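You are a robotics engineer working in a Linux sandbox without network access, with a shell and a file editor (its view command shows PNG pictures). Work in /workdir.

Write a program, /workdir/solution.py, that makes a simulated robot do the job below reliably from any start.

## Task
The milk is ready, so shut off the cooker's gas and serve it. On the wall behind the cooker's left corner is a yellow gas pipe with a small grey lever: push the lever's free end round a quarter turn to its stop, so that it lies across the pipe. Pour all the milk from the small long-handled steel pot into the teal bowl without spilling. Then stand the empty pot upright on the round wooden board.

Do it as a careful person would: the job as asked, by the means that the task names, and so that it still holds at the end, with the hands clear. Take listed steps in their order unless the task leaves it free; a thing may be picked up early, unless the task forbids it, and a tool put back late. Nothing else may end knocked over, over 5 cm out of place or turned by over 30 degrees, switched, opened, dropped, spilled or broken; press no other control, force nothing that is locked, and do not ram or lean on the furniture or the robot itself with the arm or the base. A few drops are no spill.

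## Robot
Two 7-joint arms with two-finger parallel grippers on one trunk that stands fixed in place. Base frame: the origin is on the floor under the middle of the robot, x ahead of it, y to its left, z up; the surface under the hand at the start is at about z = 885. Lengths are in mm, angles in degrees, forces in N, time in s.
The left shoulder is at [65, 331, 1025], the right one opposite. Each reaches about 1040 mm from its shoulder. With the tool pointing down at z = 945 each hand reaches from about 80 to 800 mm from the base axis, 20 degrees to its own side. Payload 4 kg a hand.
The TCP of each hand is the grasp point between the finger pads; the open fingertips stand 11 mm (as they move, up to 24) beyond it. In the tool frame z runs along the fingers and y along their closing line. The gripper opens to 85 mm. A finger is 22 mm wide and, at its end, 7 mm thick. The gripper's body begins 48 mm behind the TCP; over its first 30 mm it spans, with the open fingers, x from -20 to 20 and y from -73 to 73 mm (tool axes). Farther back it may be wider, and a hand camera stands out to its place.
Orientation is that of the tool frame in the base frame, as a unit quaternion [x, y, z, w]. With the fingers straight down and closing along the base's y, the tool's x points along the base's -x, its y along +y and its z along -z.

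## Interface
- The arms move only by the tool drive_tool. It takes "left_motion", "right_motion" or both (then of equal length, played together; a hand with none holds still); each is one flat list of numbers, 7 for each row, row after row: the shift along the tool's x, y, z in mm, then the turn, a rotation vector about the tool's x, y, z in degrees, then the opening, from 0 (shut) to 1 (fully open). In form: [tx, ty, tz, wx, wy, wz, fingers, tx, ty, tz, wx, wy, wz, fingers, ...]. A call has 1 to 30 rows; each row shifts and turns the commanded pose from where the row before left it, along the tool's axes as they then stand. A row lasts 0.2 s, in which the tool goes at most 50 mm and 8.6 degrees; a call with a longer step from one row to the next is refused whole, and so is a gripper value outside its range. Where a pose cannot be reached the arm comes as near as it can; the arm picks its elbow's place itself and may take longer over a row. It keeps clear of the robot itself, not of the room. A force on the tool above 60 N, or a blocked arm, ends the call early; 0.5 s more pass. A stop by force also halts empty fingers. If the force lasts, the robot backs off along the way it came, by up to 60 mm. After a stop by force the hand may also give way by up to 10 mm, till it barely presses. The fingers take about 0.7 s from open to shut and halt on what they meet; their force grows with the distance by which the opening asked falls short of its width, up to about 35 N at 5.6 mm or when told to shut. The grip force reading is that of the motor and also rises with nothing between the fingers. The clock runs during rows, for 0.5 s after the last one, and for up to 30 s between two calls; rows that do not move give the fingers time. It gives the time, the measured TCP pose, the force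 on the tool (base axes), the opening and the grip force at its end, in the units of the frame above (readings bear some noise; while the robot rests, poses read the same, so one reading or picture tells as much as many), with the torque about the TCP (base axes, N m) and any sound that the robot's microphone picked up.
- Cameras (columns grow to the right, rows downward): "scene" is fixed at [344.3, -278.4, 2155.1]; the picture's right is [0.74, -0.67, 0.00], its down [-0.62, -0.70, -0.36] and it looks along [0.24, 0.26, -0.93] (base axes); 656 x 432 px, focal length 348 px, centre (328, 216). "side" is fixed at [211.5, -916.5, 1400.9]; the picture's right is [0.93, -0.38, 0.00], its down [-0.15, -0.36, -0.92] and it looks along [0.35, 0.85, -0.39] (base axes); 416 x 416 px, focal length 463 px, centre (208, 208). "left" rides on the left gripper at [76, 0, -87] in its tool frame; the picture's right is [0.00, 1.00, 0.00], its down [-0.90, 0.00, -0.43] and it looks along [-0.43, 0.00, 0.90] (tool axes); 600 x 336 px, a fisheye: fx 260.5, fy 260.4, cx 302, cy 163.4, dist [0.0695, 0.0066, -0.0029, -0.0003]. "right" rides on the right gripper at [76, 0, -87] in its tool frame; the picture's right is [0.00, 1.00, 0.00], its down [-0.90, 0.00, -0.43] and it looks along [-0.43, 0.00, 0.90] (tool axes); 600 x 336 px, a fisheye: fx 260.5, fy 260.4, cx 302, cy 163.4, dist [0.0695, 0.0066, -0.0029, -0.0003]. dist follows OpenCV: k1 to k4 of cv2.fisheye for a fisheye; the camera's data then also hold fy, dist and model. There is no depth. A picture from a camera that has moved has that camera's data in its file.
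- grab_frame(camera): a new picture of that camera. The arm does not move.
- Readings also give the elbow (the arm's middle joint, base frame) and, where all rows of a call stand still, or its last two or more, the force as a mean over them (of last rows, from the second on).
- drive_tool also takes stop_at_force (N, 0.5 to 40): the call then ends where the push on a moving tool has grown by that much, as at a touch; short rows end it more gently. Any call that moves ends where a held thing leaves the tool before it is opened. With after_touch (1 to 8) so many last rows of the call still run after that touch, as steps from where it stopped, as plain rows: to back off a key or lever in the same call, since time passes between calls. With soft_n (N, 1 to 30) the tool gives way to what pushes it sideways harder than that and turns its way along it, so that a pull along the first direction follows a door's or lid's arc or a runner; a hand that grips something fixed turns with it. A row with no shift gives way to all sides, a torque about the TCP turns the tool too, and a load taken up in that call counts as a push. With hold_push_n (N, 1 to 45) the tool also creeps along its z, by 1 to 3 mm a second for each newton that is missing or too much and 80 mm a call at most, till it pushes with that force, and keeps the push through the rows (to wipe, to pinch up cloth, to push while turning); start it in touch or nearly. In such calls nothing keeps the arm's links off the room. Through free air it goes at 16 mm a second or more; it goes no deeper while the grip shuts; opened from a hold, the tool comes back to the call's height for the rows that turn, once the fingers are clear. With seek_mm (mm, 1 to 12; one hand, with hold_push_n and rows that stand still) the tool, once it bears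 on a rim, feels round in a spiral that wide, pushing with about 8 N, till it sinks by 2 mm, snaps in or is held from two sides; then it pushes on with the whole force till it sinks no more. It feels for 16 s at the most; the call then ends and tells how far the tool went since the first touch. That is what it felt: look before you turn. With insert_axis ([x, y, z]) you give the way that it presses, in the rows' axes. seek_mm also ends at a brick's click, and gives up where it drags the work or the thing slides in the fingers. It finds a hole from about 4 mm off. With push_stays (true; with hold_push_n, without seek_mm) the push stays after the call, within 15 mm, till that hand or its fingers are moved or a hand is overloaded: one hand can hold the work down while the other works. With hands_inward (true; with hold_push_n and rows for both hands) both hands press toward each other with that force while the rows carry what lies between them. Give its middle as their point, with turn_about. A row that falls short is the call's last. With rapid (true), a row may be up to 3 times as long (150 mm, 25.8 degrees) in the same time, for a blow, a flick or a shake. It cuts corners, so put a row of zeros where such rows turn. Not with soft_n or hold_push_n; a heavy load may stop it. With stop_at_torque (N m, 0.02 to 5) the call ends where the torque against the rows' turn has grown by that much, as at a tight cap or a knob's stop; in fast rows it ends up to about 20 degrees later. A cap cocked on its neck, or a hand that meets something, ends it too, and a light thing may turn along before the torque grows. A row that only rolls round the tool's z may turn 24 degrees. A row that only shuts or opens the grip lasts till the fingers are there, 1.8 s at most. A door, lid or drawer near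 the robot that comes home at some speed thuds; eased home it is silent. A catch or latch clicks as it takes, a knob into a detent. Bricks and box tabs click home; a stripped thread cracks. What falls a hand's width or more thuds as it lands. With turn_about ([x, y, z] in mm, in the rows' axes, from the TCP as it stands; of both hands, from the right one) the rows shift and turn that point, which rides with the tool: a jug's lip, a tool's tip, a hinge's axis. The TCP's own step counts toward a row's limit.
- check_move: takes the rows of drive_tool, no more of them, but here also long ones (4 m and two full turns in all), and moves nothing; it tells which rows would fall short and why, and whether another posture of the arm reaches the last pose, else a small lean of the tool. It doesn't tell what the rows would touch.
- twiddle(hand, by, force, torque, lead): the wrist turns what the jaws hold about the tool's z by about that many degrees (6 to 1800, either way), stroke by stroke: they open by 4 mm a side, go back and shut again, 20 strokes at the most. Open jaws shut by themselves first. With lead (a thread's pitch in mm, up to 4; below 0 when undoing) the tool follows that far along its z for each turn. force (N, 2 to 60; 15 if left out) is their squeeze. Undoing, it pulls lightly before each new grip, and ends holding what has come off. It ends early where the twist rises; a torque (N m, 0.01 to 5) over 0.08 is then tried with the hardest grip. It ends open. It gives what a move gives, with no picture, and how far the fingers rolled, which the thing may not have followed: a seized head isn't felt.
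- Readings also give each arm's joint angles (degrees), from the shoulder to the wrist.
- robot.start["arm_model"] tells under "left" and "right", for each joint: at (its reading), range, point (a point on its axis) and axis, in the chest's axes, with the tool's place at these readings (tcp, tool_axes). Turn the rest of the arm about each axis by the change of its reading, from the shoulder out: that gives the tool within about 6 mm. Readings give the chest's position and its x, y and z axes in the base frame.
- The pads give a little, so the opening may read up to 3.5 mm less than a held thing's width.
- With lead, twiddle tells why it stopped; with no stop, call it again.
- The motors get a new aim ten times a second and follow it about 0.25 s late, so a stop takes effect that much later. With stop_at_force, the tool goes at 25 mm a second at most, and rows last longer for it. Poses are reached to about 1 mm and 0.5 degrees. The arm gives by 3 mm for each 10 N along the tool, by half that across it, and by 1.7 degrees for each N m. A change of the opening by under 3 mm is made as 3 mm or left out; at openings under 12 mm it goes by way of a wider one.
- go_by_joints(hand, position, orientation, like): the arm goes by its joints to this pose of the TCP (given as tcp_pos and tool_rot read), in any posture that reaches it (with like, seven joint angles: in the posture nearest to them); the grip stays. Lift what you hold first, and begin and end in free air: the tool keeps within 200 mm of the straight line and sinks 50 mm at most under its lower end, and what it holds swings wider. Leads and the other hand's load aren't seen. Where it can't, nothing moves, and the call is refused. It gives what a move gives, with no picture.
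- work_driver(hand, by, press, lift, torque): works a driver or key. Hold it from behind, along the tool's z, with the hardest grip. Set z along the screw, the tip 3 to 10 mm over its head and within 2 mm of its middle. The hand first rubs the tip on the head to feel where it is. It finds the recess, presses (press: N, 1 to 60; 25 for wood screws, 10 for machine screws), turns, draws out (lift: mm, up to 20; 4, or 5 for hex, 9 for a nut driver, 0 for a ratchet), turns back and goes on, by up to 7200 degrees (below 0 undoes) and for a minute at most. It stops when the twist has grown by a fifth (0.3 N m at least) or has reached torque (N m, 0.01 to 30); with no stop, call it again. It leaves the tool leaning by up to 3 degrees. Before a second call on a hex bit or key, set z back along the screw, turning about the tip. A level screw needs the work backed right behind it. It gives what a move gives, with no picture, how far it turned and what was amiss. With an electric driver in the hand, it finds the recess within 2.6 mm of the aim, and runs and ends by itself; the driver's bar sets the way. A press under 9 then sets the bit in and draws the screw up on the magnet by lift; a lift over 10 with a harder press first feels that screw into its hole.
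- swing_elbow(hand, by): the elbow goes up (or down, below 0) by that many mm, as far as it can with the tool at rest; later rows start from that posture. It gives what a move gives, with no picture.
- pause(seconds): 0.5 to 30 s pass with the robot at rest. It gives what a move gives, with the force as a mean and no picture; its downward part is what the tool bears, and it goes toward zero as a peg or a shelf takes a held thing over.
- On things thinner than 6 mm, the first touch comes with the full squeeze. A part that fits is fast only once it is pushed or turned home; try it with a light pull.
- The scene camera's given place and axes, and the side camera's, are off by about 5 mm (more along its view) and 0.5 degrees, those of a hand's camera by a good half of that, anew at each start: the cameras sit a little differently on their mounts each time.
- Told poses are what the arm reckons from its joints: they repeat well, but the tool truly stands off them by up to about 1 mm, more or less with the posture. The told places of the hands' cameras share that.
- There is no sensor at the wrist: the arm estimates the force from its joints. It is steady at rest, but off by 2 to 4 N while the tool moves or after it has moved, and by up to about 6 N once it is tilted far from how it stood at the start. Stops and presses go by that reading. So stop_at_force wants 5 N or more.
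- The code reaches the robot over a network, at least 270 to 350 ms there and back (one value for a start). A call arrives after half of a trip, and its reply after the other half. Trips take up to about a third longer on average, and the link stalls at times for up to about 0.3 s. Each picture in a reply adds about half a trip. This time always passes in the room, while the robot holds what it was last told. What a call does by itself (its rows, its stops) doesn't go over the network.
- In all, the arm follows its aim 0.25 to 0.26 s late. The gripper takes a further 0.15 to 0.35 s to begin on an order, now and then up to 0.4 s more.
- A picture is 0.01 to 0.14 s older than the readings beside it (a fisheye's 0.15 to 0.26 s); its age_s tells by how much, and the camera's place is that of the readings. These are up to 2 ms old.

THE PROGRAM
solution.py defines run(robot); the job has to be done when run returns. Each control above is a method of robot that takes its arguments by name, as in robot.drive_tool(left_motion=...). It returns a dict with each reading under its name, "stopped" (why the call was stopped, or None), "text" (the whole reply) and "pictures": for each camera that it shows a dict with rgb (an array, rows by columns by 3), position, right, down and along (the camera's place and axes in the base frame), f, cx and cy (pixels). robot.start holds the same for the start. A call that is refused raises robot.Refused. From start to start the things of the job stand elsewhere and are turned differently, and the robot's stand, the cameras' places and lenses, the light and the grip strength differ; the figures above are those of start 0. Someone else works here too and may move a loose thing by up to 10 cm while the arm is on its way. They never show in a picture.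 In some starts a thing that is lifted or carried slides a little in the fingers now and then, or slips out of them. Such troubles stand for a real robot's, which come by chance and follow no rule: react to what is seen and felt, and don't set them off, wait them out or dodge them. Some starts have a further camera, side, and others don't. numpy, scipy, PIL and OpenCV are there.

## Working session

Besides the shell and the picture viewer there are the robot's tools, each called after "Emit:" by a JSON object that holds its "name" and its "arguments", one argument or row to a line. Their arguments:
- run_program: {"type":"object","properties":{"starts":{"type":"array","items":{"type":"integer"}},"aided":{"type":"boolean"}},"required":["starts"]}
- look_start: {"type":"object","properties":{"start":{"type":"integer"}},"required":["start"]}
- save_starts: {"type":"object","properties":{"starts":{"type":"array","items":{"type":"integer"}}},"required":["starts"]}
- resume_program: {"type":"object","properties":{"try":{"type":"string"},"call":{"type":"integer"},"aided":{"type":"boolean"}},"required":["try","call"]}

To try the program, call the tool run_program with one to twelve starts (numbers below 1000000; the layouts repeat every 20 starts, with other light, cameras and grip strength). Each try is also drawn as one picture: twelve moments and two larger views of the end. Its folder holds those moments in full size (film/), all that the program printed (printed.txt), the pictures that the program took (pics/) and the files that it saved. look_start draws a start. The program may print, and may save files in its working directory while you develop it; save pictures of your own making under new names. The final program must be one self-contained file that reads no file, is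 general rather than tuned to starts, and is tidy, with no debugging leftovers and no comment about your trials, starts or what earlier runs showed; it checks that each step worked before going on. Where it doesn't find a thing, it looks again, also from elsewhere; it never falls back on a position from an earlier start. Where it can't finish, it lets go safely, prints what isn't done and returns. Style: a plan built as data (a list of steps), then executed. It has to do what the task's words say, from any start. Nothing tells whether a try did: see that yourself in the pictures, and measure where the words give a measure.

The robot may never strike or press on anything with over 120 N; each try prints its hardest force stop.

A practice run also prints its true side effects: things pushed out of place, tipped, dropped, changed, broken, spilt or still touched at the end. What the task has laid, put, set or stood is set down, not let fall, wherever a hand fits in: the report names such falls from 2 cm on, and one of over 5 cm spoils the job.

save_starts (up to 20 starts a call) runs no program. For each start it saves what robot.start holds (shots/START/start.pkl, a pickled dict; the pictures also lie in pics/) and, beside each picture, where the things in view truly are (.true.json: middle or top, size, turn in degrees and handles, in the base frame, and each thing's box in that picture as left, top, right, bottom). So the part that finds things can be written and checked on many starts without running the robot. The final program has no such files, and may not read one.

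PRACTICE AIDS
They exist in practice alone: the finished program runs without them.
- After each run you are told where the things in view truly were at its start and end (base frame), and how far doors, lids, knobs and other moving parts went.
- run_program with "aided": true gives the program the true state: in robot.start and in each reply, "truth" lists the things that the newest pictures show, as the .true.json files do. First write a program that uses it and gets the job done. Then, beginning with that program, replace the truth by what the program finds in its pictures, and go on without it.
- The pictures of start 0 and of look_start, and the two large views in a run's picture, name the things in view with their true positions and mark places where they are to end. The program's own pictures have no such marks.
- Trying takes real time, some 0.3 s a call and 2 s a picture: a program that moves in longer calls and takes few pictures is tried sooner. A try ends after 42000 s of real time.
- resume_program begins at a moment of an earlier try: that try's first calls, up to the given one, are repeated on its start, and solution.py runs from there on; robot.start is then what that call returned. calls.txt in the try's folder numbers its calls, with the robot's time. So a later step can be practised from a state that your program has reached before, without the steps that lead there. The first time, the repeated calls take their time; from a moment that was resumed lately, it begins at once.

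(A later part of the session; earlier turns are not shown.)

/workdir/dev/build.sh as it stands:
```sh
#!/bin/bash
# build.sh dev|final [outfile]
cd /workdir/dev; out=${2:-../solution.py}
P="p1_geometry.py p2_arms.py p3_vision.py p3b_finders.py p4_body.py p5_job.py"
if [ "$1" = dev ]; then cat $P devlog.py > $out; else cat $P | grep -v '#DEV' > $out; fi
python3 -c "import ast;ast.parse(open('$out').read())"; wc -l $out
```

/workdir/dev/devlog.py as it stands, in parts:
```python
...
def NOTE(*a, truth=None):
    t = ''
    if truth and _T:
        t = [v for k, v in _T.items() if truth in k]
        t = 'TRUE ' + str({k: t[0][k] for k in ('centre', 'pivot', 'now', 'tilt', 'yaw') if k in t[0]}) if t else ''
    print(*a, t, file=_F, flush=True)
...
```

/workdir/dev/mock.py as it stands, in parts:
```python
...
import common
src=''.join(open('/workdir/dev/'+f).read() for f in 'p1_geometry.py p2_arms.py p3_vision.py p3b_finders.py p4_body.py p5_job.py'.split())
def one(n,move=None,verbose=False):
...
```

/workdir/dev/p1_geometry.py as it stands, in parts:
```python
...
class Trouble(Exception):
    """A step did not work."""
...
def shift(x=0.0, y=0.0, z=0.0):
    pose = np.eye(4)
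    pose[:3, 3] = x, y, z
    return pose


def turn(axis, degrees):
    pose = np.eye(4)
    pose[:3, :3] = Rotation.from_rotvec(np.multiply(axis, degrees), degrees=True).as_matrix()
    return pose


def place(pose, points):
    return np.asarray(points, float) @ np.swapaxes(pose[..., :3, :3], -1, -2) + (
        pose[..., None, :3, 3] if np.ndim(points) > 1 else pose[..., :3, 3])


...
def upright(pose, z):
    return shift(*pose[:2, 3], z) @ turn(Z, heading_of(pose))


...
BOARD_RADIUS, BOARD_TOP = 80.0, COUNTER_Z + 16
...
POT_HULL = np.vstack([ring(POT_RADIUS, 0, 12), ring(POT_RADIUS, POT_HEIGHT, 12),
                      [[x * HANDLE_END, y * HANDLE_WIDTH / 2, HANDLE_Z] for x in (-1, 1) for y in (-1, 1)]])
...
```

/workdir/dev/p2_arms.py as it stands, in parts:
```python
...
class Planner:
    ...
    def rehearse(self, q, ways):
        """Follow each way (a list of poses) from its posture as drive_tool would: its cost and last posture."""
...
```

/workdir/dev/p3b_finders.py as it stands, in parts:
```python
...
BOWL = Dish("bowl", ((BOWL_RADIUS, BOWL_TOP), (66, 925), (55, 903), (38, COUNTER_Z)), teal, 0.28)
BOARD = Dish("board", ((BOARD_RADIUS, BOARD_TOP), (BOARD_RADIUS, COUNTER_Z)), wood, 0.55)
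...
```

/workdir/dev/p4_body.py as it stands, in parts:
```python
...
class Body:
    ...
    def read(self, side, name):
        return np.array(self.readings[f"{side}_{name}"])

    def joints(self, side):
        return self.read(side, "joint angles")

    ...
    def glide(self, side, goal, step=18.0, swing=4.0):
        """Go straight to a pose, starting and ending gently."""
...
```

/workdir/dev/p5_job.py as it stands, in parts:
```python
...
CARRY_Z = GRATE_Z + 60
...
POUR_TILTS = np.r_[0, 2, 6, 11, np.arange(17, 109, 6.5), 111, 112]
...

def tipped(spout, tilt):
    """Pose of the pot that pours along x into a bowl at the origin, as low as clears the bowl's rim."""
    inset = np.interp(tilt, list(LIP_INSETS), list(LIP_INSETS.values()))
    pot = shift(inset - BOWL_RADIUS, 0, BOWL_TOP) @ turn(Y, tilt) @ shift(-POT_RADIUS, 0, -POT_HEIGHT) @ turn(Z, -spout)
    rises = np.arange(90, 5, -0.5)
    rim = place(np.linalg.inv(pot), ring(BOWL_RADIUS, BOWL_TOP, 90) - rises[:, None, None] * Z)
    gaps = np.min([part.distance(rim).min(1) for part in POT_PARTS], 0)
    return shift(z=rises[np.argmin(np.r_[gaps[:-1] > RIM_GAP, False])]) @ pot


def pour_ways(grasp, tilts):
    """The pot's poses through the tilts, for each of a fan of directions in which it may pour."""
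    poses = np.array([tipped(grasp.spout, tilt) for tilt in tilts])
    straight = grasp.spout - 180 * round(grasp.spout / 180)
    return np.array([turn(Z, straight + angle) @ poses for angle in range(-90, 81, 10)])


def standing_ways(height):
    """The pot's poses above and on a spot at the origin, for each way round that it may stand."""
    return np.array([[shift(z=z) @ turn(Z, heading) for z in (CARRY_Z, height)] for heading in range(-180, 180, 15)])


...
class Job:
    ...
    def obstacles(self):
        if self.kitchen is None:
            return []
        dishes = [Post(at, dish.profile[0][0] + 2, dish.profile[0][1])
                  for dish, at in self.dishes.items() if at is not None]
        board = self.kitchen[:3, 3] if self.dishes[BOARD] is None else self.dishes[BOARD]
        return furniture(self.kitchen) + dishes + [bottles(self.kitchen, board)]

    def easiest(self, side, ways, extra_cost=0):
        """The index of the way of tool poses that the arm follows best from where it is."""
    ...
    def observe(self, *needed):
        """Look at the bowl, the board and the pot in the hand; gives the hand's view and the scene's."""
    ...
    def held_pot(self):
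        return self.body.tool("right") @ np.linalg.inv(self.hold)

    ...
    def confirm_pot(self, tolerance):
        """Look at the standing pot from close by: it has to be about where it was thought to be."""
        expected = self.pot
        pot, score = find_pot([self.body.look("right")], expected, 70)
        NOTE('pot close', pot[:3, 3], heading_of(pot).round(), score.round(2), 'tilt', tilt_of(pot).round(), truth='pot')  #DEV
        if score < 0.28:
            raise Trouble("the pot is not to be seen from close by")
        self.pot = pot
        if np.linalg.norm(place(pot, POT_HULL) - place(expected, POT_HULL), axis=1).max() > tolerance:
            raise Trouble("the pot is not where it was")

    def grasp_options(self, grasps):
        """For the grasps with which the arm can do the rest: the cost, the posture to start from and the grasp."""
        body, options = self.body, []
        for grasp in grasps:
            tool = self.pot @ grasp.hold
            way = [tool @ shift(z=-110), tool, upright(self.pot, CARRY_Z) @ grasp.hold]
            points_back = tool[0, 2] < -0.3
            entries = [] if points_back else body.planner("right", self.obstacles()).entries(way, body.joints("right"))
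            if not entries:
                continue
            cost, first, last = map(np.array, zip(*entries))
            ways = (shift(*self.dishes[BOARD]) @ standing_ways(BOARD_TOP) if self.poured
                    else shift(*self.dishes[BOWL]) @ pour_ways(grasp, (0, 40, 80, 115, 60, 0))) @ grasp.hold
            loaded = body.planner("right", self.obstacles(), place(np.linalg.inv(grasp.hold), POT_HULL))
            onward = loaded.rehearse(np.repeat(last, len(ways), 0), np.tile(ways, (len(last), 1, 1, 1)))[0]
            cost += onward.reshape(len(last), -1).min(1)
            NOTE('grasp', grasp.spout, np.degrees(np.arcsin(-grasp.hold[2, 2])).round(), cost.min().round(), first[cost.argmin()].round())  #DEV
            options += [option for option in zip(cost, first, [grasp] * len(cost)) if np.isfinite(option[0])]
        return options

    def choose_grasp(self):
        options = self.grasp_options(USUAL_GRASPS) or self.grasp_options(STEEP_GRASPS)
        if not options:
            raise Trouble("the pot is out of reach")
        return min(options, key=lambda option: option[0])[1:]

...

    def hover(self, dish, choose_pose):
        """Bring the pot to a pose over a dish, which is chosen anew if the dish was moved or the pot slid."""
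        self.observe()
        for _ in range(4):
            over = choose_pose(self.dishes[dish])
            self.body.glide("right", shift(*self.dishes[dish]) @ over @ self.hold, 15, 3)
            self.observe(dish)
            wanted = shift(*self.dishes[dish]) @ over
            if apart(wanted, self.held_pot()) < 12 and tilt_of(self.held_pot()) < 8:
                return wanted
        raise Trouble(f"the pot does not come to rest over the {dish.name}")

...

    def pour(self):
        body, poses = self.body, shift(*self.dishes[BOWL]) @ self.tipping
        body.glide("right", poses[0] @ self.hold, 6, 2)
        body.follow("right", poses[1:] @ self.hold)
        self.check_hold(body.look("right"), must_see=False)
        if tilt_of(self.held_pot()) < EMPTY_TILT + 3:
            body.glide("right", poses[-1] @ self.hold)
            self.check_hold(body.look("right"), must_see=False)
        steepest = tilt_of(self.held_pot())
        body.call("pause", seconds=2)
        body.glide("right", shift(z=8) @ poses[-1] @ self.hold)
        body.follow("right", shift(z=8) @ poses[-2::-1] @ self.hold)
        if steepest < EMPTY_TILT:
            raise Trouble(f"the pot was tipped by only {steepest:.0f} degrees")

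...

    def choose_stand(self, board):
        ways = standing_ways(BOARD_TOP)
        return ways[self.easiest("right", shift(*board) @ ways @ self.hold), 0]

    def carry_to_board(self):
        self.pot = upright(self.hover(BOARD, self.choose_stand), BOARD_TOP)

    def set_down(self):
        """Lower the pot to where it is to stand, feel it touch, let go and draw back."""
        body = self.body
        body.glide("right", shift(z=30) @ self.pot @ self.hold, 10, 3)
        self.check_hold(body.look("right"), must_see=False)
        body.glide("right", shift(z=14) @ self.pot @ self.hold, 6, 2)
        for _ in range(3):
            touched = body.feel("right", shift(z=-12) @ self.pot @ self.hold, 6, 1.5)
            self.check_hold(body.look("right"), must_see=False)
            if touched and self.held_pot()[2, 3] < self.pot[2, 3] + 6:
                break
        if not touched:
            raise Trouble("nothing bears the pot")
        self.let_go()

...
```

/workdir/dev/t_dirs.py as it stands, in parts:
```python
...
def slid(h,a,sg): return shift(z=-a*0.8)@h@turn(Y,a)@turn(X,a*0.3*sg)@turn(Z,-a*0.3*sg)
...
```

```bash
cd /workdir/dev; python3 - <<'P'
def rep(f,*pairs):
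    s=open(f).read()
    for a,b in pairs:
        assert s.count(a)==1,(f,a,s.count(a))
        s=s.replace(a,b)
    open(f,'w').write(s)
s=open('p5_job.py').read()
hover=s[s.index("    def hover(self, dish, choose_pose):"):s.index("    def pour(self):")]
stand=s[s.index("    def choose_stand(self, board):"):s.index("    def set_down(self):")]
opts=s[s.index("    def grasp_options(self, grasps):"):s.index("    def choose_grasp(self):")]
rep('p5_job.py',
(hover,'''    def hover(self, dish, ways):
        """Bring the pot to the start of one of its ways over a dish, and give that way's index.

        The way is checked after each move, and chosen anew if the dish was moved or the pot slid."""
        self.observe()
        there = np.zeros(len(ways), bool)
        for _ in range(6):
            tools = shift(*self.dishes[dish]) @ ways @ self.hold
            best = self.easiest("right", tools, 400 * ~there)
            if there[best]:
                return best
            self.body.glide("right", tools[best, 0], 15, 3)
            self.observe(dish)
            there = pots_apart(shift(*self.dishes[dish]) @ ways[:, 0], self.held_pot()) < 16
        raise Trouble(f"the pot does not come to rest over the {dish.name}")

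    # ------------------------------------------------ pouring

    def carry_to_bowl(self):
        ways = pour_ways(self.grasp, POUR_TILTS)
        outline = np.concatenate([shift(z=12) @ ways[:, :1], ways[:, [8, 14, -1, 10, 0]]], 1)
        self.tipping = ways[self.hover(BOWL, outline)]

'''),
(stand,'''    def carry_to_board(self):
        ways = standing_ways(BOARD_TOP)
        best = self.hover(BOARD, ways)
        self.pot = shift(*self.dishes[BOARD]) @ ways[best, 1]

'''),
("        if np.linalg.norm(place(pot, POT_HULL) - place(expected, POT_HULL), axis=1).max() > tolerance:","        if pots_apart(pot, expected) > tolerance:"),
('''def tipped(spout, tilt):''','''def pots_apart(a, b):
    """How far any part of the pot moves from one pose to the other."""
    return np.linalg.norm(place(a, POT_HULL) - place(b, POT_HULL), axis=-1).max(-1)


def tipped(spout, tilt):'''),
(opts,'''    def onward_cost(self, postures, ways, hold):
        """For each posture, the cost of the pot's way that suits it best."""
        planner = self.body.planner("right", self.obstacles(), place(np.linalg.inv(hold), POT_HULL))
        cost, _ = planner.rehearse(np.repeat(postures, len(ways), 0), np.tile(ways @ hold, (len(postures), 1, 1, 1)))
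        return cost.reshape(len(postures), -1).min(1)

    def grasp_options(self, grasps):
        """For the grasps with which the arm can do the rest: the cost, the posture to start from and the grasp.

        Those cost less that leave the arm room to make up for a pot that hangs askew in the fingers."""
        body, options = self.body, []
        for grasp in grasps:
            tool = self.pot @ grasp.hold
            way = [tool @ shift(z=-110), tool, upright(self.pot, CARRY_Z) @ grasp.hold]
            points_back = tool[0, 2] < -0.3
            entries = [] if points_back else body.planner("right", self.obstacles()).entries(way, body.joints("right"))
            if not entries:
                continue
            cost, first, last = map(np.array, zip(*entries))
            ways = (shift(*self.dishes[BOARD]) @ standing_ways(BOARD_TOP) if self.poured
                    else shift(*self.dishes[BOWL]) @ pour_ways(grasp, (0, 40, 80, 115, 60, 0)))
            straight, *askew = (self.onward_cost(last, ways, grasp.hold @ turn(Y, -droop)) for droop in (0, 8, 16))
            cost += np.minimum(askew, straight + 1500).mean(0) + straight
            NOTE('grasp', grasp.spout, np.degrees(np.arcsin(-grasp.hold[2, 2])).round(), cost.min().round(), first[cost.argmin()].round())  #DEV
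            options += [option for option in zip(cost, first, [grasp] * len(cost)) if np.isfinite(option[0])]
        return options

'''))
P
WHAT=slide timeout 575 python3 mock.py 'range(20)' m | cut -c1-220
```

```text
1 33s legs 22 clear L27 R56 grasp -65 55.0 3503.0  [(1837.0, 5), (1998.0, 4), (1544.0, 4), (1572.0, 14), (1123.0, 15)] 
0 33s legs 22 clear L27 R36 grasp -65 55.0 3534.0  [(1893.0, 3), (2014.0, 4), (1562.0, 4), (1593.0, 13), (1110.0, 15)] 
3 34s legs 24 clear L27 R28 grasp -65 40.0 4187.0  [(1695.0, 3), (1706.0, 5), (1257.0, 5), (1626.0, 14), (1170.0, 14)] 
2 34s legs 22 clear L27 R35 grasp -65 55.0 3561.0  [(1915.0, 3), (2433.0, 1), (1977.0, 1), (1645.0, 9), (1115.0, 11)] 
4 33s legs 18 clear L27 R44 grasp -65 55.0 3747.0  [(1943.0, 2), (2156.0, 3), (1701.0, 3), (1556.0, 12), (1120.0, 16)] 
5 34s legs 23 clear L27 R56 grasp -65 55.0 3486.0  [(1819.0, 5), (1953.0, 5), (1500.0, 5), (1620.0, 13), (1136.0, 14)] 
7 32s legs 20 clear L27 R28 grasp -65 40.0 3978.0  [(1637.0, 5), (1842.0, 1), (1393.0, 1), (1609.0, 12), (1125.0, 11)] 
6 34s legs 15 clear L27 R54 grasp 65 40.0 3290.0 [ [(1744.0, 5), (1893.0, 5), (1461.0, 5), (1791.0, 7), (1234.0, 7)] 
8 35s legs 15 clear L27 R50 grasp 65 40.0 3167.0 [ [(1683.0, 6), (1861.0, 5), (1420.0, 6), (1599.0, 13), (1175.0, 13)] 
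9 34s legs 15 clear L27 R45 grasp 65 40.0 2951.0 [ [(1569.0, 9), (1923.0, 7), (1442.0, 8), (1594.0, 11), (1159.0, 11)] 
11 31s legs 18 clear L27 R50 grasp 65 40.0 3270.0 [ [(1695.0, 6), (1869.0, 6), (1429.0, 6), (1569.0, 14), (1132.0, 14)] 
10 32s legs 25 clear L27 R56 grasp -65 55.0 3511.0  [(1834.0, 5), (1990.0, 5), (1537.0, 5), (1578.0, 11), (1122.0, 12)] 
13 33s legs 18 clear L27 R57 grasp -65 55.0 3857.0  [(1866.0, 3), (2108.0, 1), (1656.0, 1), (1636.0, 13), (1116.0, 17)] 
12 58s legs 29 clear L27 R58 grasp -65 55.0 3457.0  [(1838.0, 3), (inf, 0), (29.0, 5), (inf, 0), (1209.0, 10), (1714.0, 7), (1211.0, 7), (1639.0, 16), (1206.0, 17)] right arm has no free way on from |right arm has no fre
14 33s legs 22 clear L27 R56 grasp -65 55.0 3688.0  [(1880.0, 4), (2013.0, 4), (1561.0, 4), (1620.0, 13), (1113.0, 14)] 
15 32s legs 17 clear L27 R50 grasp 65 40.0 3401.0 [ [(1819.0, 4), (1983.0, 4), (1545.0, 4), (1577.0, 14), (1119.0, 14)] 
16 36s legs 20 clear L20 R45 grasp 65 40.0 2937.0 [ [(1555.0, 8), (1864.0, 7), (1413.0, 7), (1571.0, 7), (1112.0, 7)] 
17 29s legs 16 clear L27 R28 grasp -65 40.0 4151.0  [(1766.0, 3), (1997.0, 3), (1543.0, 3), (1610.0, 7), (1121.0, 7)] 
18 37s legs 17 clear L27 R37 grasp -65 55.0 3705.0  [(1817.0, 4), (1948.0, 3), (1492.0, 3), (1562.0, 13), (1117.0, 16)] 
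19 34s legs 17 clear L27 R37 grasp -65 55.0 3792.0  [(1837.0, 4), (1940.0, 5), (1485.0, 5), (1588.0, 13), (1127.0, 17)] 
```

```bash
cd /workdir/dev
./build.sh dev; (python3 mock.py 'range(20)' > ../out/m_plain.txt 2>&1; for w in slip bowl board; do WHAT=$w python3 mock.py 'range(20)' m > ../out/m_$w.txt 2>&1; done) > /dev/null 2>&1 &
```

```text
1236 ../solution.py
```

Emit:
{"name": "run_program", "arguments": {
  "starts": [72,73,75,79,83,86,87,97]
}}

```text
start 72: the program ran to its end; ended at 226 s after 100 calls; force stops 0; side effects: none; picture: runs/034_start72/film.png
truly, at the start (base frame, mm): cooker gas valve middle [828.0, 460.0, 1035.0], turned to 90.0 degrees (shut 0.0, open 90.0); small pot middle [685.0, -90.0, 948.0], turned 0.0 degrees; bowl middle [336.0, -338.0, 922.0], turned -92.0 degrees; round serving board middle [529.0, -371.0, 898.0], turned -16.0 degrees; kettle lid middle [457.0, 193.0, 1022.0], turned 80.0 degrees; french door lever middle [220.0, 526.0, 930.0], turned to -0.0 degrees (shut 0.0, open 40.0); stove kettle middle [455.0, 180.0, 1002.0], turned 80.0 degrees; right french door middle [494.0, 555.0, 972.0], turned to 96.0 degrees (shut 0.0, open 100.0); ignition button middle [296.0, -80.0, 815.0], slid to -0.0 (shut 0.0, open 4.0); front right burner knob middle [290.0, -150.0, 815.0], turned to 0.0 degrees (shut 0.0, open 160.0); back right burner knob middle [290.0, 15.0, 815.0], turned to 0.0 degrees (shut 0.0, open 160.0); back left burner knob middle [290.0, 110.0, 815.0], turned to 0.0 degrees (shut 0.0, open 160.0)
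truly, at the end (base frame, mm): cooker gas valve middle [828.0, 445.0, 1020.0], turned to -0.0 degrees (shut 0.0, open 90.0); small pot middle [534.0, -374.0, 939.0], turned -17.0 degrees; bowl middle [336.0, -338.0, 922.0], turned -92.0 degrees; round serving board middle [529.0, -371.0, 898.0], turned -16.0 degrees; right french door middle [494.0, 555.0, 972.0], turned to 96.0 degrees (shut 0.0, open 100.0); kettle lid middle [457.0, 193.0, 1022.0], turned 80.0 degrees; stove kettle middle [455.0, 180.0, 1002.0], turned 80.0 degrees; ignition button middle [296.0, -80.0, 815.0], slid to -0.0 (shut 0.0, open 4.0); front right burner knob middle [290.0, -150.0, 815.0], turned to 0.0 degrees (shut 0.0, open 160.0); back right burner knob middle [290.0, 15.0, 815.0], turned to 0.0 degrees (shut 0.0, open 160.0); back left burner knob middle [290.0, 110.0, 815.0], turned to 0.0 degrees (shut 0.0, open 160.0)
truly, parts that move: cooker gas valve turns from 0 (shut) to 90 (open) degrees: 90 at the start, -0 to 90 on the way, -0 at the end; french door lever turns from 0 (shut) to 40 (open) degrees: -0 at the start, -0 to -0 on the way, -0 at the end; right french door turns from 0 (shut) to 100 (open) degrees: 96 at the start, 96 to 96 on the way, 96 at the end; ignition button slides from 0 (shut) to 4 (open) mm: -0 at the start, -0 to -0 on the way, -0 at the end; front right burner knob turns from 0 (shut) to 160 (open) degrees: 0 at the start, 0 to 0 on the way, 0 at the end; back right burner knob turns from 0 (shut) to 160 (open) degrees: 0 at the start, 0 to 0 on the way, 0 at the end; back left burner knob turns from 0 (shut) to 160 (open) degrees: 0 at the start, 0 to 0 on the way, 0 at the end; pot curtain slides from 0 (shut) to 43 (open) mm: 0 at the start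, 0 to 0 on the way, 0 at the end
done: find the cooker
done: shut the gas valve
done: pour the milk into the bowl
done: stand the pot on the board
done: epilogue

start 73: the program ran to its end; ended at 798 s after 305 calls; force stops 0; side effects: none; picture: runs/034_start73/film.png
truly, at the start (base frame, mm): cooker gas valve middle [778.0, 460.0, 1035.0], turned to 90.0 degrees (shut 0.0, open 90.0); small pot middle [635.0, -90.0, 948.0], turned 0.0 degrees; bowl middle [274.0, -330.0, 922.0], turned -90.0 degrees; round serving board middle [462.0, -394.0, 898.0], turned 170.0 degrees; kettle lid middle [407.0, 193.0, 1022.0], turned 80.0 degrees; stove kettle middle [405.0, 180.0, 1002.0], turned 80.0 degrees; front left burner knob middle [240.0, 180.0, 815.0], turned to 0.0 degrees (shut 0.0, open 160.0); back left burner knob middle [240.0, 110.0, 815.0], turned to 0.0 degrees (shut 0.0, open 160.0); oven knob middle [240.0, 265.0, 815.0], turned to 0.0 degrees (shut 0.0, open 210.0); back right burner knob middle [240.0, 15.0, 815.0], turned to 0.0 degrees (shut 0.0, open 160.0); ignition button middle [246.0, -80.0, 815.0], slid to -0.0 (shut 0.0, open 4.0); front right burner knob middle [240.0, -150.0, 815.0], turned to 0.0 degrees (shut 0.0, open 160.0)
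truly, at the end (base frame, mm): cooker gas valve middle [778.0, 445.0, 1020.0], turned to -0.0 degrees (shut 0.0, open 90.0); small pot middle [637.0, -92.0, 948.0], turned 2.0 degrees; bowl middle [274.0, -330.0, 922.0], turned -90.0 degrees; round serving board middle [462.0, -394.0, 898.0], turned 170.0 degrees; right french door middle [444.0, 555.0, 972.0], turned to 96.0 degrees (shut 0.0, open 100.0); kettle lid middle [407.0, 193.0, 1022.0], turned 80.0 degrees; stove kettle middle [405.0, 180.0, 1002.0], turned 80.0 degrees; oil bottle middle [604.0, -440.0, 1005.0], turned -90.0 degrees
truly, parts that move: cooker gas valve turns from 0 (shut) to 90 (open) degrees: 90 at the start, -0 to 90 on the way, -0 at the end; front left burner knob turns from 0 (shut) to 160 (open) degrees: 0 at the start, 0 to 0 on the way, 0 at the end; back left burner knob turns from 0 (shut) to 160 (open) degrees: 0 at the start, 0 to 0 on the way, 0 at the end; oven knob turns from 0 (shut) to 210 (open) degrees: 0 at the start, 0 to 0 on the way, 0 at the end; back right burner knob turns from 0 (shut) to 160 (open) degrees: 0 at the start, 0 to 0 on the way, 0 at the end; ignition button slides from 0 (shut) to 4 (open) mm: -0 at the start, -0 to -0 on the way, -0 at the end; front right burner knob turns from 0 (shut) to 160 (open) degrees: 0 at the start, 0 to 0 on the way, 0 at the end; right french door turns from 0 (shut) to 100 (open) degrees: 96 at the start, 96 to 96 on the way, 96 at the end
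done: find the cooker
done: shut the gas valve
  trouble: there is no milk in the bowl
  trouble: there is no milk in the bowl
  trouble: there is no milk in the bowl
  trouble: there is no milk in the bowl
  trouble: there is no milk in the bowl
  trouble: there is no milk in the bowl
  trouble: there is no milk in the bowl
  trouble: there is no milk in the bowl
  trouble: there is no milk in the bowl
not done: pour the milk into the bowl; stand the pot on the board; epilogue

start 75: the program ran to its end; ended at 242 s after 102 calls; force stops 0; side effects: none; picture: runs/034_start75/film.png
truly, at the start (base frame, mm): cooker gas valve middle [878.0, 460.0, 1035.0], turned to 90.0 degrees (shut 0.0, open 90.0); small pot middle [735.0, -90.0, 948.0], turned 0.0 degrees; bowl middle [409.0, -391.0, 922.0], turned -120.0 degrees; round serving board middle [622.0, -305.0, 898.0], turned 85.0 degrees; french door lever middle [270.0, 526.0, 930.0], turned to -0.0 degrees (shut 0.0, open 40.0); front right burner knob middle [340.0, -150.0, 815.0], turned to 0.0 degrees (shut 0.0, open 160.0); ignition button middle [346.0, -80.0, 815.0], slid to -0.0 (shut 0.0, open 4.0); kettle lid middle [507.0, 193.0, 1022.0], turned 80.0 degrees; stove kettle middle [505.0, 180.0, 1002.0], turned 80.0 degrees; back right burner knob middle [340.0, 15.0, 815.0], turned to 0.0 degrees (shut 0.0, open 160.0); right french door middle [544.0, 555.0, 972.0], turned to 96.0 degrees (shut 0.0, open 100.0)
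truly, at the end (base frame, mm): cooker gas valve middle [878.0, 445.0, 1020.0], turned to -0.0 degrees (shut 0.0, open 90.0); small pot middle [626.0, -305.0, 939.0], turned -31.0 degrees; bowl middle [409.0, -391.0, 922.0], turned -120.0 degrees; round serving board middle [622.0, -305.0, 898.0], turned 85.0 degrees; right french door middle [544.0, 555.0, 972.0], turned to 96.0 degrees (shut 0.0, open 100.0); kettle lid middle [507.0, 193.0, 1022.0], turned 80.0 degrees; stove kettle middle [505.0, 180.0, 1002.0], turned 80.0 degrees; front right burner knob middle [340.0, -150.0, 815.0], turned to 0.0 degrees (shut 0.0, open 160.0); ignition button middle [346.0, -80.0, 815.0], slid to -0.0 (shut 0.0, open 4.0); back right burner knob middle [340.0, 15.0, 815.0], turned to 0.0 degrees (shut 0.0, open 160.0)
truly, parts that move: cooker gas valve turns from 0 (shut) to 90 (open) degrees: 90 at the start, -0 to 90 on the way, -0 at the end; french door lever turns from 0 (shut) to 40 (open) degrees: -0 at the start, -0 to -0 on the way, -0 at the end; front right burner knob turns from 0 (shut) to 160 (open) degrees: 0 at the start, 0 to 0 on the way, 0 at the end; ignition button slides from 0 (shut) to 4 (open) mm: -0 at the start, -0 to -0 on the way, -0 at the end; back right burner knob turns from 0 (shut) to 160 (open) degrees: 0 at the start, 0 to 0 on the way, 0 at the end; right french door turns from 0 (shut) to 100 (open) degrees: 96 at the start, 96 to 96 on the way, 96 at the end; back left burner knob turns from 0 (shut) to 160 (open) degrees: 0 at the start, 0 to 0 on the way, 0 at the end
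done: find the cooker
done: shut the gas valve
done: pour the milk into the bowl
done: stand the pot on the board
done: epilogue

start 79: the program ran to its end; ended at 215 s after 96 calls; force stops 0; side effects: none; picture: runs/034_start79/film.png
truly, at the start (base frame, mm): cooker gas valve middle [778.0, 460.0, 1035.0], turned to 90.0 degrees (shut 0.0, open 90.0); small pot middle [635.0, -90.0, 948.0], turned 0.0 degrees; bowl middle [310.0, -406.0, 922.0], turned 166.0 degrees; round serving board middle [496.0, -360.0, 898.0], turned -90.0 degrees; kettle lid middle [407.0, 193.0, 1022.0], turned 80.0 degrees; stove kettle middle [405.0, 180.0, 1002.0], turned 80.0 degrees; front left burner knob middle [240.0, 180.0, 815.0], turned to 0.0 degrees (shut 0.0, open 160.0); front right burner knob middle [240.0, -150.0, 815.0], turned to 0.0 degrees (shut 0.0, open 160.0); oven knob middle [240.0, 265.0, 815.0], turned to 0.0 degrees (shut 0.0, open 210.0); back left burner knob middle [240.0, 110.0, 815.0], turned to 0.0 degrees (shut 0.0, open 160.0); ignition button middle [246.0, -80.0, 815.0], slid to -0.0 (shut 0.0, open 4.0); back right burner knob middle [240.0, 15.0, 815.0], turned to 0.0 degrees (shut 0.0, open 160.0); right french door middle [444.0, 555.0, 972.0], turned to 96.0 degrees (shut 0.0, open 100.0)
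truly, at the end (base frame, mm): cooker gas valve middle [778.0, 445.0, 1020.0], turned to -0.0 degrees (shut 0.0, open 90.0); small pot middle [500.0, -359.0, 939.0], turned -16.0 degrees; bowl middle [310.0, -406.0, 922.0], turned 166.0 degrees; round serving board middle [496.0, -360.0, 898.0], turned -90.0 degrees; right french door middle [444.0, 555.0, 972.0], turned to 96.0 degrees (shut 0.0, open 100.0); kettle lid middle [407.0, 193.0, 1022.0], turned 80.0 degrees; stove kettle middle [405.0, 180.0, 1002.0], turned 80.0 degrees; front right burner knob middle [240.0, -150.0, 815.0], turned to 0.0 degrees (shut 0.0, open 160.0); ignition button middle [246.0, -80.0, 815.0], slid to -0.0 (shut 0.0, open 4.0); back right burner knob middle [240.0, 15.0, 815.0], turned to 0.0 degrees (shut 0.0, open 160.0)
truly, parts that move: cooker gas valve turns from 0 (shut) to 90 (open) degrees: 90 at the start, -0 to 90 on the way, -0 at the end; front left burner knob turns from 0 (shut) to 160 (open) degrees: 0 at the start, 0 to 0 on the way, 0 at the end; front right burner knob turns from 0 (shut) to 160 (open) degrees: 0 at the start, 0 to 0 on the way, 0 at the end; oven knob turns from 0 (shut) to 210 (open) degrees: 0 at the start, 0 to 0 on the way, 0 at the end; back left burner knob turns from 0 (shut) to 160 (open) degrees: 0 at the start, 0 to 0 on the way, 0 at the end; ignition button slides from 0 (shut) to 4 (open) mm: -0 at the start, -0 to -0 on the way, -0 at the end; back right burner knob turns from 0 (shut) to 160 (open) degrees: 0 at the start, 0 to 0 on the way, 0 at the end; right french door turns from 0 (shut) to 100 (open) degrees: 96 at the start, 96 to 96 on the way, 96 at the end
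done: find the cooker
done: shut the gas valve
done: pour the milk into the bowl
done: stand the pot on the board
done: epilogue

start 83: the program ran to its end; ended at 233 s after 101 calls; force stops 0; side effects: none; picture: runs/034_start83/film.png
truly, at the start (base frame, mm): cooker gas valve middle [878.0, 460.0, 1035.0], turned to 90.0 degrees (shut 0.0, open 90.0); small pot middle [735.0, -90.0, 948.0], turned 0.0 degrees; bowl middle [377.0, -330.0, 922.0], turned -90.0 degrees; round serving board middle [558.0, -427.0, 898.0], turned 88.0 degrees; french door lever middle [270.0, 526.0, 930.0], turned to -0.0 degrees (shut 0.0, open 40.0); front right burner knob middle [340.0, -150.0, 815.0], turned to 0.0 degrees (shut 0.0, open 160.0); ignition button middle [346.0, -80.0, 815.0], slid to -0.0 (shut 0.0, open 4.0); kettle lid middle [507.0, 193.0, 1022.0], turned 80.0 degrees; right french door middle [544.0, 555.0, 972.0], turned to 96.0 degrees (shut 0.0, open 100.0); back right burner knob middle [340.0, 15.0, 815.0], turned to 0.0 degrees (shut 0.0, open 160.0); stove kettle middle [505.0, 180.0, 1002.0], turned 80.0 degrees
truly, at the end (base frame, mm): cooker gas valve middle [878.0, 445.0, 1020.0], turned to -0.0 degrees (shut 0.0, open 90.0); small pot middle [562.0, -433.0, 939.0], turned -15.0 degrees; bowl middle [377.0, -330.0, 922.0], turned -90.0 degrees; round serving board middle [558.0, -427.0, 898.0], turned 88.0 degrees; right french door middle [544.0, 555.0, 972.0], turned to 96.0 degrees (shut 0.0, open 100.0); kettle lid middle [507.0, 193.0, 1022.0], turned 80.0 degrees; front right burner knob middle [340.0, -150.0, 815.0], turned to 0.0 degrees (shut 0.0, open 160.0); stove kettle middle [505.0, 180.0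, 1002.0], turned 80.0 degrees; ignition button middle [346.0, -80.0, 815.0], slid to -0.0 (shut 0.0, open 4.0); back right burner knob middle [340.0, 15.0, 815.0], turned to 0.0 degrees (shut 0.0, open 160.0)
truly, parts that move: cooker gas valve turns from 0 (shut) to 90 (open) degrees: 90 at the start, -0 to 90 on the way, -0 at the end; french door lever turns from 0 (shut) to 40 (open) degrees: -0 at the start, -0 to -0 on the way, -0 at the end; front right burner knob turns from 0 (shut) to 160 (open) degrees: 0 at the start, 0 to 0 on the way, 0 at the end; ignition button slides from 0 (shut) to 4 (open) mm: -0 at the start, -0 to -0 on the way, -0 at the end; right french door turns from 0 (shut) to 100 (open) degrees: 96 at the start, 96 to 96 on the way, 96 at the end; back right burner knob turns from 0 (shut) to 160 (open) degrees: 0 at the start, 0 to 0 on the way, 0 at the end; back left burner knob turns from 0 (shut) to 160 (open) degrees: 0 at the start, 0 to 0 on the way, 0 at the end; pot curtain slides from 0 (shut) to 43 (open) mm: 0 at the start, 0 to 0 on the way, 0 at the end
done: find the cooker
done: shut the gas valve
done: pour the milk into the bowl
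done: stand the pot on the board
done: epilogue

start 86: the program ran to its end; ended at 228 s after 96 calls; force stops 0; side effects: none; picture: runs/034_start86/film.png
truly, at the start (base frame, mm): cooker gas valve middle [878.0, 460.0, 1035.0], turned to 90.0 degrees (shut 0.0, open 90.0); small pot middle [735.0, -90.0, 948.0], turned 0.0 degrees; bowl middle [421.0, -433.0, 922.0], turned -20.0 degrees; round serving board middle [616.0, -492.0, 898.0], turned 179.0 degrees; french door lever middle [270.0, 526.0, 930.0], turned to -0.0 degrees (shut 0.0, open 40.0); front right burner knob middle [340.0, -150.0, 815.0], turned to 0.0 degrees (shut 0.0, open 160.0); ignition button middle [346.0, -80.0, 815.0], slid to -0.0 (shut 0.0, open 4.0); right french door middle [544.0, 555.0, 972.0], turned to 96.0 degrees (shut 0.0, open 100.0); back right burner knob middle [340.0, 15.0, 815.0], turned to 0.0 degrees (shut 0.0, open 160.0); kettle lid middle [507.0, 193.0, 1022.0], turned 80.0 degrees; stove kettle middle [505.0, 180.0, 1002.0], turned 80.0 degrees
truly, at the end (base frame, mm): cooker gas valve middle [878.0, 445.0, 1020.0], turned to -0.0 degrees (shut 0.0, open 90.0); small pot middle [615.0, -493.0, 939.0], turned -76.0 degrees; bowl middle [421.0, -433.0, 922.0], turned -20.0 degrees; round serving board middle [616.0, -492.0, 898.0], turned 179.0 degrees; right french door middle [544.0, 555.0, 972.0], turned to 96.0 degrees (shut 0.0, open 100.0); kettle lid middle [507.0, 193.0, 1022.0], turned 80.0 degrees; front right burner knob middle [340.0, -150.0, 815.0], turned to 0.0 degrees (shut 0.0, open 160.0); stove kettle middle [505.0, 180.0, 1002.0], turned 80.0 degrees; ignition button middle [346.0, -80.0, 815.0],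 slid to -0.0 (shut 0.0, open 4.0); back right burner knob middle [340.0, 15.0, 815.0], turned to 0.0 degrees (shut 0.0, open 160.0)
truly, parts that move: cooker gas valve turns from 0 (shut) to 90 (open) degrees: 90 at the start, -0 to 90 on the way, -0 at the end; french door lever turns from 0 (shut) to 40 (open) degrees: -0 at the start, -0 to -0 on the way, -0 at the end; front right burner knob turns from 0 (shut) to 160 (open) degrees: 0 at the start, 0 to 0 on the way, 0 at the end; ignition button slides from 0 (shut) to 4 (open) mm: -0 at the start, -0 to -0 on the way, -0 at the end; right french door turns from 0 (shut) to 100 (open) degrees: 96 at the start, 96 to 96 on the way, 96 at the end; back right burner knob turns from 0 (shut) to 160 (open) degrees: 0 at the start, 0 to 0 on the way, 0 at the end; back left burner knob turns from 0 (shut) to 160 (open) degrees: 0 at the start, 0 to 0 on the way, 0 at the end; front left burner knob turns from 0 (shut) to 160 (open) degrees: 0 at the start, 0 to 0 on the way, 0 at the end
done: find the cooker
done: shut the gas valve
done: pour the milk into the bowl
done: stand the pot on the board
done: epilogue

start 87: the program ran to its end; ended at 501 s after 177 calls; force stops 0; side effects: none; picture: runs/034_start87/film.png
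truly, at the start (base frame, mm): cooker gas valve middle [778.0, 510.0, 1035.0], turned to 90.0 degrees (shut 0.0, open 90.0); small pot middle [635.0, -40.0, 948.0], turned 0.0 degrees; bowl middle [341.0, -376.0, 922.0], turned 81.0 degrees; round serving board middle [608.0, -387.0, 898.0], turned 89.0 degrees; kettle lid middle [407.0, 243.0, 1022.0], turned 80.0 degrees; stove kettle middle [405.0, 230.0, 1002.0], turned 80.0 degrees; front right burner knob middle [240.0, -100.0, 815.0], turned to 0.0 degrees (shut 0.0, open 160.0); ignition button middle [246.0, -30.0, 815.0], slid to -0.0 (shut 0.0, open 4.0); front left burner knob middle [240.0, 230.0, 815.0], turned to 0.0 degrees (shut 0.0, open 160.0); oven knob middle [240.0, 315.0, 815.0], turned to 0.0 degrees (shut 0.0, open 210.0); right french door middle [444.0, 605.0, 972.0], turned to 96.0 degrees (shut 0.0, open 100.0); back left burner knob middle [240.0, 160.0, 815.0], turned to 0.0 degrees (shut 0.0, open 160.0); back right burner knob middle [240.0, 65.0, 815.0], turned to 0.0 degrees (shut 0.0, open 160.0)
truly, at the end (base frame, mm): cooker gas valve middle [778.0, 495.0, 1020.0], turned to -0.0 degrees (shut 0.0, open 90.0); small pot middle [603.0, -387.0, 939.0], turned -61.0 degrees; bowl middle [341.0, -376.0, 922.0], turned 81.0 degrees; round serving board middle [608.0, -387.0, 898.0], turned 89.0 degrees; right french door middle [444.0, 605.0, 972.0], turned to 96.0 degrees (shut 0.0, open 100.0); kettle lid middle [407.0, 243.0, 1022.0], turned 80.0 degrees; stove kettle middle [405.0, 230.0, 1002.0], turned 80.0 degrees; front right burner knob middle [240.0, -100.0, 815.0], turned to 0.0 degrees (shut 0.0, open 160.0); ignition button middle [246.0, -30.0, 815.0], slid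 to -0.0 (shut 0.0, open 4.0); back right burner knob middle [240.0, 65.0, 815.0], turned to 0.0 degrees (shut 0.0, open 160.0)
truly, parts that move: cooker gas valve turns from 0 (shut) to 90 (open) degrees: 90 at the start, -0 to 90 on the way, -0 at the end; front right burner knob turns from 0 (shut) to 160 (open) degrees: 0 at the start, 0 to 0 on the way, 0 at the end; ignition button slides from 0 (shut) to 4 (open) mm: -0 at the start, -0 to -0 on the way, -0 at the end; front left burner knob turns from 0 (shut) to 160 (open) degrees: 0 at the start, 0 to 0 on the way, 0 at the end; oven knob turns from 0 (shut) to 210 (open) degrees: 0 at the start, 0 to 0 on the way, 0 at the end; right french door turns from 0 (shut) to 100 (open) degrees: 96 at the start, 96 to 96 on the way, 96 at the end; back left burner knob turns from 0 (shut) to 160 (open) degrees: 0 at the start, 0 to 0 on the way, 0 at the end; back right burner knob turns from 0 (shut) to 160 (open) degrees: 0 at the start, 0 to 0 on the way, 0 at the end
done: find the cooker
done: shut the gas valve
done: pour the milk into the bowl
  trouble: the board is not to be seen
  trouble: the board is not to be seen
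  trouble: the board is not to be seen
  trouble: the pot is out of reach
  trouble: the pot is out of reach
  trouble: the pot is out of reach
  trouble: the pot is out of reach
  trouble: the pot is out of reach
done: stand the pot on the board
done: epilogue

start 97: the program ran to its end; ended at 254 s after 106 calls; force stops 0; side effects: none; picture: runs/034_start97/film.png
truly, at the start (base frame, mm): cooker gas valve middle [878.0, 560.0, 1035.0], turned to 90.0 degrees (shut 0.0, open 90.0); small pot middle [735.0, 10.0, 948.0], turned 0.0 degrees; bowl middle [461.0, -414.0, 922.0], turned 100.0 degrees; round serving board middle [696.0, -214.0, 898.0], turned 106.0 degrees; french door lever middle [270.0, 626.0, 930.0], turned to -0.0 degrees (shut 0.0, open 40.0); front right burner knob middle [340.0, -50.0, 815.0], turned to 0.0 degrees (shut 0.0, open 160.0); ignition button middle [347.0, 20.0, 815.0], slid to -0.0 (shut 0.0, open 4.0); right french door middle [544.0, 655.0, 972.0], turned to 96.0 degrees (shut 0.0, open 100.0); kettle lid middle [507.0, 293.0, 1022.0], turned 80.0 degrees; back right burner knob middle [340.0, 115.0, 815.0], turned to 0.0 degrees (shut 0.0, open 160.0); stove kettle middle [505.0, 280.0, 1002.0], turned 80.0 degrees
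truly, at the end (base frame, mm): cooker gas valve middle [878.0, 545.0, 1020.0], turned to -0.0 degrees (shut 0.0, open 90.0); small pot middle [694.0, -220.0, 939.0], turned -31.0 degrees; bowl middle [461.0, -414.0, 922.0], turned 100.0 degrees; round serving board middle [696.0, -214.0, 898.0], turned 106.0 degrees; right french door middle [544.0, 655.0, 972.0], turned to 96.0 degrees (shut 0.0, open 100.0); kettle lid middle [507.0, 293.0, 1022.0], turned 80.0 degrees; stove kettle middle [505.0, 280.0, 1002.0], turned 80.0 degrees; front right burner knob middle [340.0, -50.0, 815.0], turned to 0.0 degrees (shut 0.0, open 160.0); ignition button middle [347.0, 20.0, 815.0], slid to -0.0 (shut 0.0, open 4.0); back right burner knob middle [340.0, 115.0, 815.0], turned to 0.0 degrees (shut 0.0, open 160.0)
truly, parts that move: cooker gas valve turns from 0 (shut) to 90 (open) degrees: 90 at the start, -0 to 90 on the way, -0 at the end; french door lever turns from 0 (shut) to 40 (open) degrees: -0 at the start, -0 to -0 on the way, -0 at the end; front right burner knob turns from 0 (shut) to 160 (open) degrees: 0 at the start, 0 to 0 on the way, 0 at the end; ignition button slides from 0 (shut) to 4 (open) mm: -0 at the start, -0 to -0 on the way, -0 at the end; right french door turns from 0 (shut) to 100 (open) degrees: 96 at the start, 96 to 96 on the way, 96 at the end; back right burner knob turns from 0 (shut) to 160 (open) degrees: 0 at the start, 0 to 0 on the way, 0 at the end; back left burner knob turns from 0 (shut) to 160 (open) degrees: 0 at the start, 0 to 0 on the way, 0 at the end; pot curtain slides from 0 (shut) to 43 (open) mm: 0 at the start, 0 to 0 on the way, 0 at the end
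done: find the cooker
done: shut the gas valve
done: pour the milk into the bowl
done: stand the pot on the board
done: epilogue
```

```bash
cd /workdir/dev; grep -n -B9 -m2 'SCORE milk' ../runs/034_start73/log.txt | cut -c1-150; grep 'SCORE milk' ../runs/034_start*/log.txt | cut -c13-; grep -c leant ../runs/034*/log.txt
```

```text
115->> check_bowl 
116-  look right 14 
117-  look scene 15 
118-SCORE hold 0.39 
119-held [ 282.6 -285.3 1004.5] tilt 2.0 slid [ 0.8 -4.3  0.2] sunk 4.0 
120-SCORE bowl 0.61 
121-bowl [ 275.6 -332.2    0. ] 
122-SCORE board 1.52 
123-board [ 465.8 -399.6    0. ] 
124:SCORE milk 0.41 0.58 
--
160->> check_bowl 
161-  look right 21 
162-  look scene 22 
163-SCORE hold 0.4 
164-held [ 282.7 -287.  1002.9] tilt 2.0 slid [ -1.3 -11.4   0.3] sunk 4.0 
165-SCORE bowl 0.71 
166-bowl [ 275.9 -331.7    0. ] 
167-SCORE board 1.46 
168-board [ 466.1 -399.5    0. ] 
169:SCORE milk 0.38 0.59 
start72/log.txt:SCORE milk 0.17 0.55 
start73/log.txt:SCORE milk 0.41 0.58 
start73/log.txt:SCORE milk 0.38 0.59 
start73/log.txt:SCORE milk 0.42 0.74 
start73/log.txt:SCORE milk 0.4 0.68 
start73/log.txt:SCORE milk 0.31 0.51 
start73/log.txt:SCORE milk 0.32 0.48 
start73/log.txt:SCORE milk 0.37 0.69 
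start73/log.txt:SCORE milk 0.39 0.67 
start73/log.txt:SCORE milk 0.4 0.67 
start75/log.txt:SCORE milk 0.06 0.5 
start79/log.txt:SCORE milk 0.11 0.62 
start83/log.txt:SCORE milk 0.16 0.68 
start86/log.txt:SCORE milk 0.03 0.66 
start87/log.txt:SCORE milk 0.04 0.57 
start97/log.txt:SCORE milk 0.12 0.44 
../runs/034_start72/log.txt:0
../runs/034_start73/log.txt:0
../runs/034_start75/log.txt:0
../runs/034_start79/log.txt:0
../runs/034_start83/log.txt:0
../runs/034_start86/log.txt:0
../runs/034_start87/log.txt:0
../runs/034_start97/log.txt:0
```

```bash
cd /workdir/runs; sed -n '/>> check_bowl/,$p' 034_start87/log.txt | grep -v -E ' leg |SCORE (hold|bowl)|^bowl|>> free' | cut -c1-130 | sed 's/ stops so far.*//' | head -90
```

```text
>> check_bowl 
  look right 14 
  look scene 15 
held [ 336.7 -329.8 1005.5] tilt 0.0 slid [ 3.9 -1.  -3.7] sunk 1.0 
SCORE board 1.84 
board [ 613.7 -389.3    0. ] 
SCORE milk 0.04 0.57 
>> take_pot 
>> carry_to_board 
  look right 16 
  look scene 17 
held [ 336.6 -329.6 1005.7] tilt 0.0 slid [ 3.9 -0.8 -3.8] sunk 1.0 
SCORE board 1.88 
board [ 615.  -389.7    0. ] 
easiest [  inf   inf   inf   inf   inf   inf   inf   inf 2468. 1952. 1703. 1694. 1730.   inf   inf   inf 1851.   inf   inf   inf  
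  169 r drive20 p[ 639. -354. 1033.] q[  8  19  -7 108  72  36 -98] dp[-0.2 -2.4 -0.6] F[-0.6 -1.1 -2.6] w9.2 
  look right 18 
  look scene 19 
held [ 615.8 -392.6 1007.4] tilt 1.0 slid [ 4.6 -1.1 -3.3] sunk 1.0 
SCORE board 0.25 
board None 
TROUBLE the board is not to be seen 
>> look_elsewhere 
easiest [inf 31. inf 27. 31.] 
  172 r drive3 p[ 638. -355. 1054.] q[  7  17  -8 106  67  37 -93] dp[-0.3  0.2  0.6] F[ 0.2 -0.4 -2.8] w9.2 
  175 r drive9 p[ 561. -309. 1053.] q[  15   10  -11  116   68   44 -103] dp[-0.1  0.6 -0.4] F[ 0.6 -1.6 -2.7] w9.2 
>> take_pot 
>> carry_to_board 
  look right 20 
  look scene 21 
held [ 537.  -348.6 1026. ] tilt 1.0 slid [ 3.  -1.1 -3.6] sunk 2.0 
SCORE board 0.97 
board [ 609.  -388.4    0. ] 
easiest [  inf   inf   inf   inf   inf   inf   inf   inf 2489. 1939. 1677. 1651. 1681.   inf 1786.   inf   inf   inf   inf   inf  
  180 r drive7 p[ 634. -350. 1033.] q[  9  19  -7 108  70  38 -98] dp[ 0.3 -0.9 -1. ] F[-0.9 -0.2 -3.4] w9.2 
  look right 22 
  look scene 23 
held [ 609.9 -388.  1007.7] tilt 1.0 slid [ 4.6 -1.1 -3.4] sunk 1.0 
SCORE board 0.24 
board None 
TROUBLE the board is not to be seen 
>> look_elsewhere 
easiest [27. 26. 27. inf 64.] 
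  183 r drive3 p[ 634. -350. 1054.] q[  8  17  -8 106  67  38 -94] dp[0.4 0.5 0.6] F[ 0.9 -1.6 -2.7] w9.2 
  186 r drive9 p[ 554. -306. 1053.] q[  16   10  -11  116   67   45 -103] dp[-0.7  0.   0.1] F[ 1.4 -1.4 -1.8] w9.2 
>> take_pot 
>> carry_to_board 
  look right 24 
  look scene 25 
held [ 530.6 -344.3 1025.7] tilt 2.0 slid [ 2.7 -1.1 -3.7] sunk 2.0 
SCORE board 1.06 
board [ 608.8 -388.7    0. ] 
easiest [  inf   inf   inf   inf   inf   inf   inf   inf 2504. 1946. 1678. 1650. 1680.   inf 1786.   inf   inf   inf   inf   inf  
  191 r drive8 p[ 634. -349. 1033.] q[ 10  19  -7 108  70  38 -99] dp[ 0.5 -0.1 -0.2] F[ 1.  -1.5 -1.7] w9.2 
  look right 26 
  look scene 27 
held [ 609.4 -387.3 1009.1] tilt 1.0 slid [ 4.5 -0.3 -3.5] sunk 1.0 
SCORE board 0.24 
board None 
TROUBLE the board is not to be seen 
>> put_back 
easiest [  inf   inf   inf   inf   inf   inf   inf   inf   inf   inf 2136. 2061. 1468. 1608. 1914.   inf 2587. 2907. 3393. 4201.  
  199 r drive25 p[ 646.    4. 1032.] q[ 38  37 -16  79  66  59 -97] dp[-1.1  1.4 -0.7] F[ 1.8 -2.2 -1.5] w9.2 
  201 r drive4 p[ 647.    1. 1003.] q[  39   38  -14   82   69   56 -102] dp[-0.3 -1.3  0.5] F[ 0.5 -1.3 -2.7] w9.2 
  look right 28 
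held [635.2 -41.6 977.1] tilt 2.0 slid [ 3.8 -1.4 -4.4] sunk 1.0 
  203 r drive4 p[648.   3. 988.] q[  39   40  -14   81   69   57 -102] dp[0.5 0.5 0.9] F[-0.4 -1.9 -0.8] w9.2 
  207 r drive18 p[648.   3. 973.] q[  39   41  -14   82   69   56 -103] dp[ 0.8  0.1 12.2] F[ 1.3 -1.8  0.8] w9.2 stopped in row 1
  look right 29 
held [635.6 -40.5 947.8] tilt 0.0 slid [ 3.7 -1.4 -4.3] sunk 1.0 
  210 r drive3 p[648.   3. 973.] q[  39   41  -14   82   69   56 -103] dp[ 0.   0.  -0.1] F[ 1.2 -1.9  0.1] w38.9 
  212 r drive8 p[ 568.   24. 1046.] q[  45   32  -16   83   63   66 -101] dp[-0.9 -0.1  0.2] F[ 1.8 -1.3 -0.8] w38.9 
  214 r drive3 p[ 568.   24. 1046.] q[  45   33  -16   83   63   66 -101] dp[ 0.4 -0.2  0. ] F[ 1.8 -1.3 -0.7] w85.3 
>> look_elsewhere 
  226 r drive3 p[ 285. -229. 1130.] q[ 55 -27   0 117  26  73 -60] dp[ 0.  -0.1  0. ] F[ 1.3 -1.1  0.5] w85.3 
>> take_pot 
  look right 30 
  look scene 31 
SCORE board 1.5 
board [ 615.2 -390.2    0. ] 
pot [ 335.1 -359.2  890. ] -76.0 0.26 tilt 0.0 
TROUBLE the pot is out of reach 
>> look_elsewhere 
  258 r drive3 p[ 380. -133. 1130.] q[108 -13  46 106  38  72 -71] dp[ 0.   0.  -0.1] F[ 1.2 -2.4  0.4] w85.3 
>> take_pot 
  look right 32 
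  look scene 33 
SCORE board 2.0 
board [ 609.6 -392.     0. ] 
pot [ 328.4 -365.6  890. ] -83.0 0.22 tilt 0.0 
```

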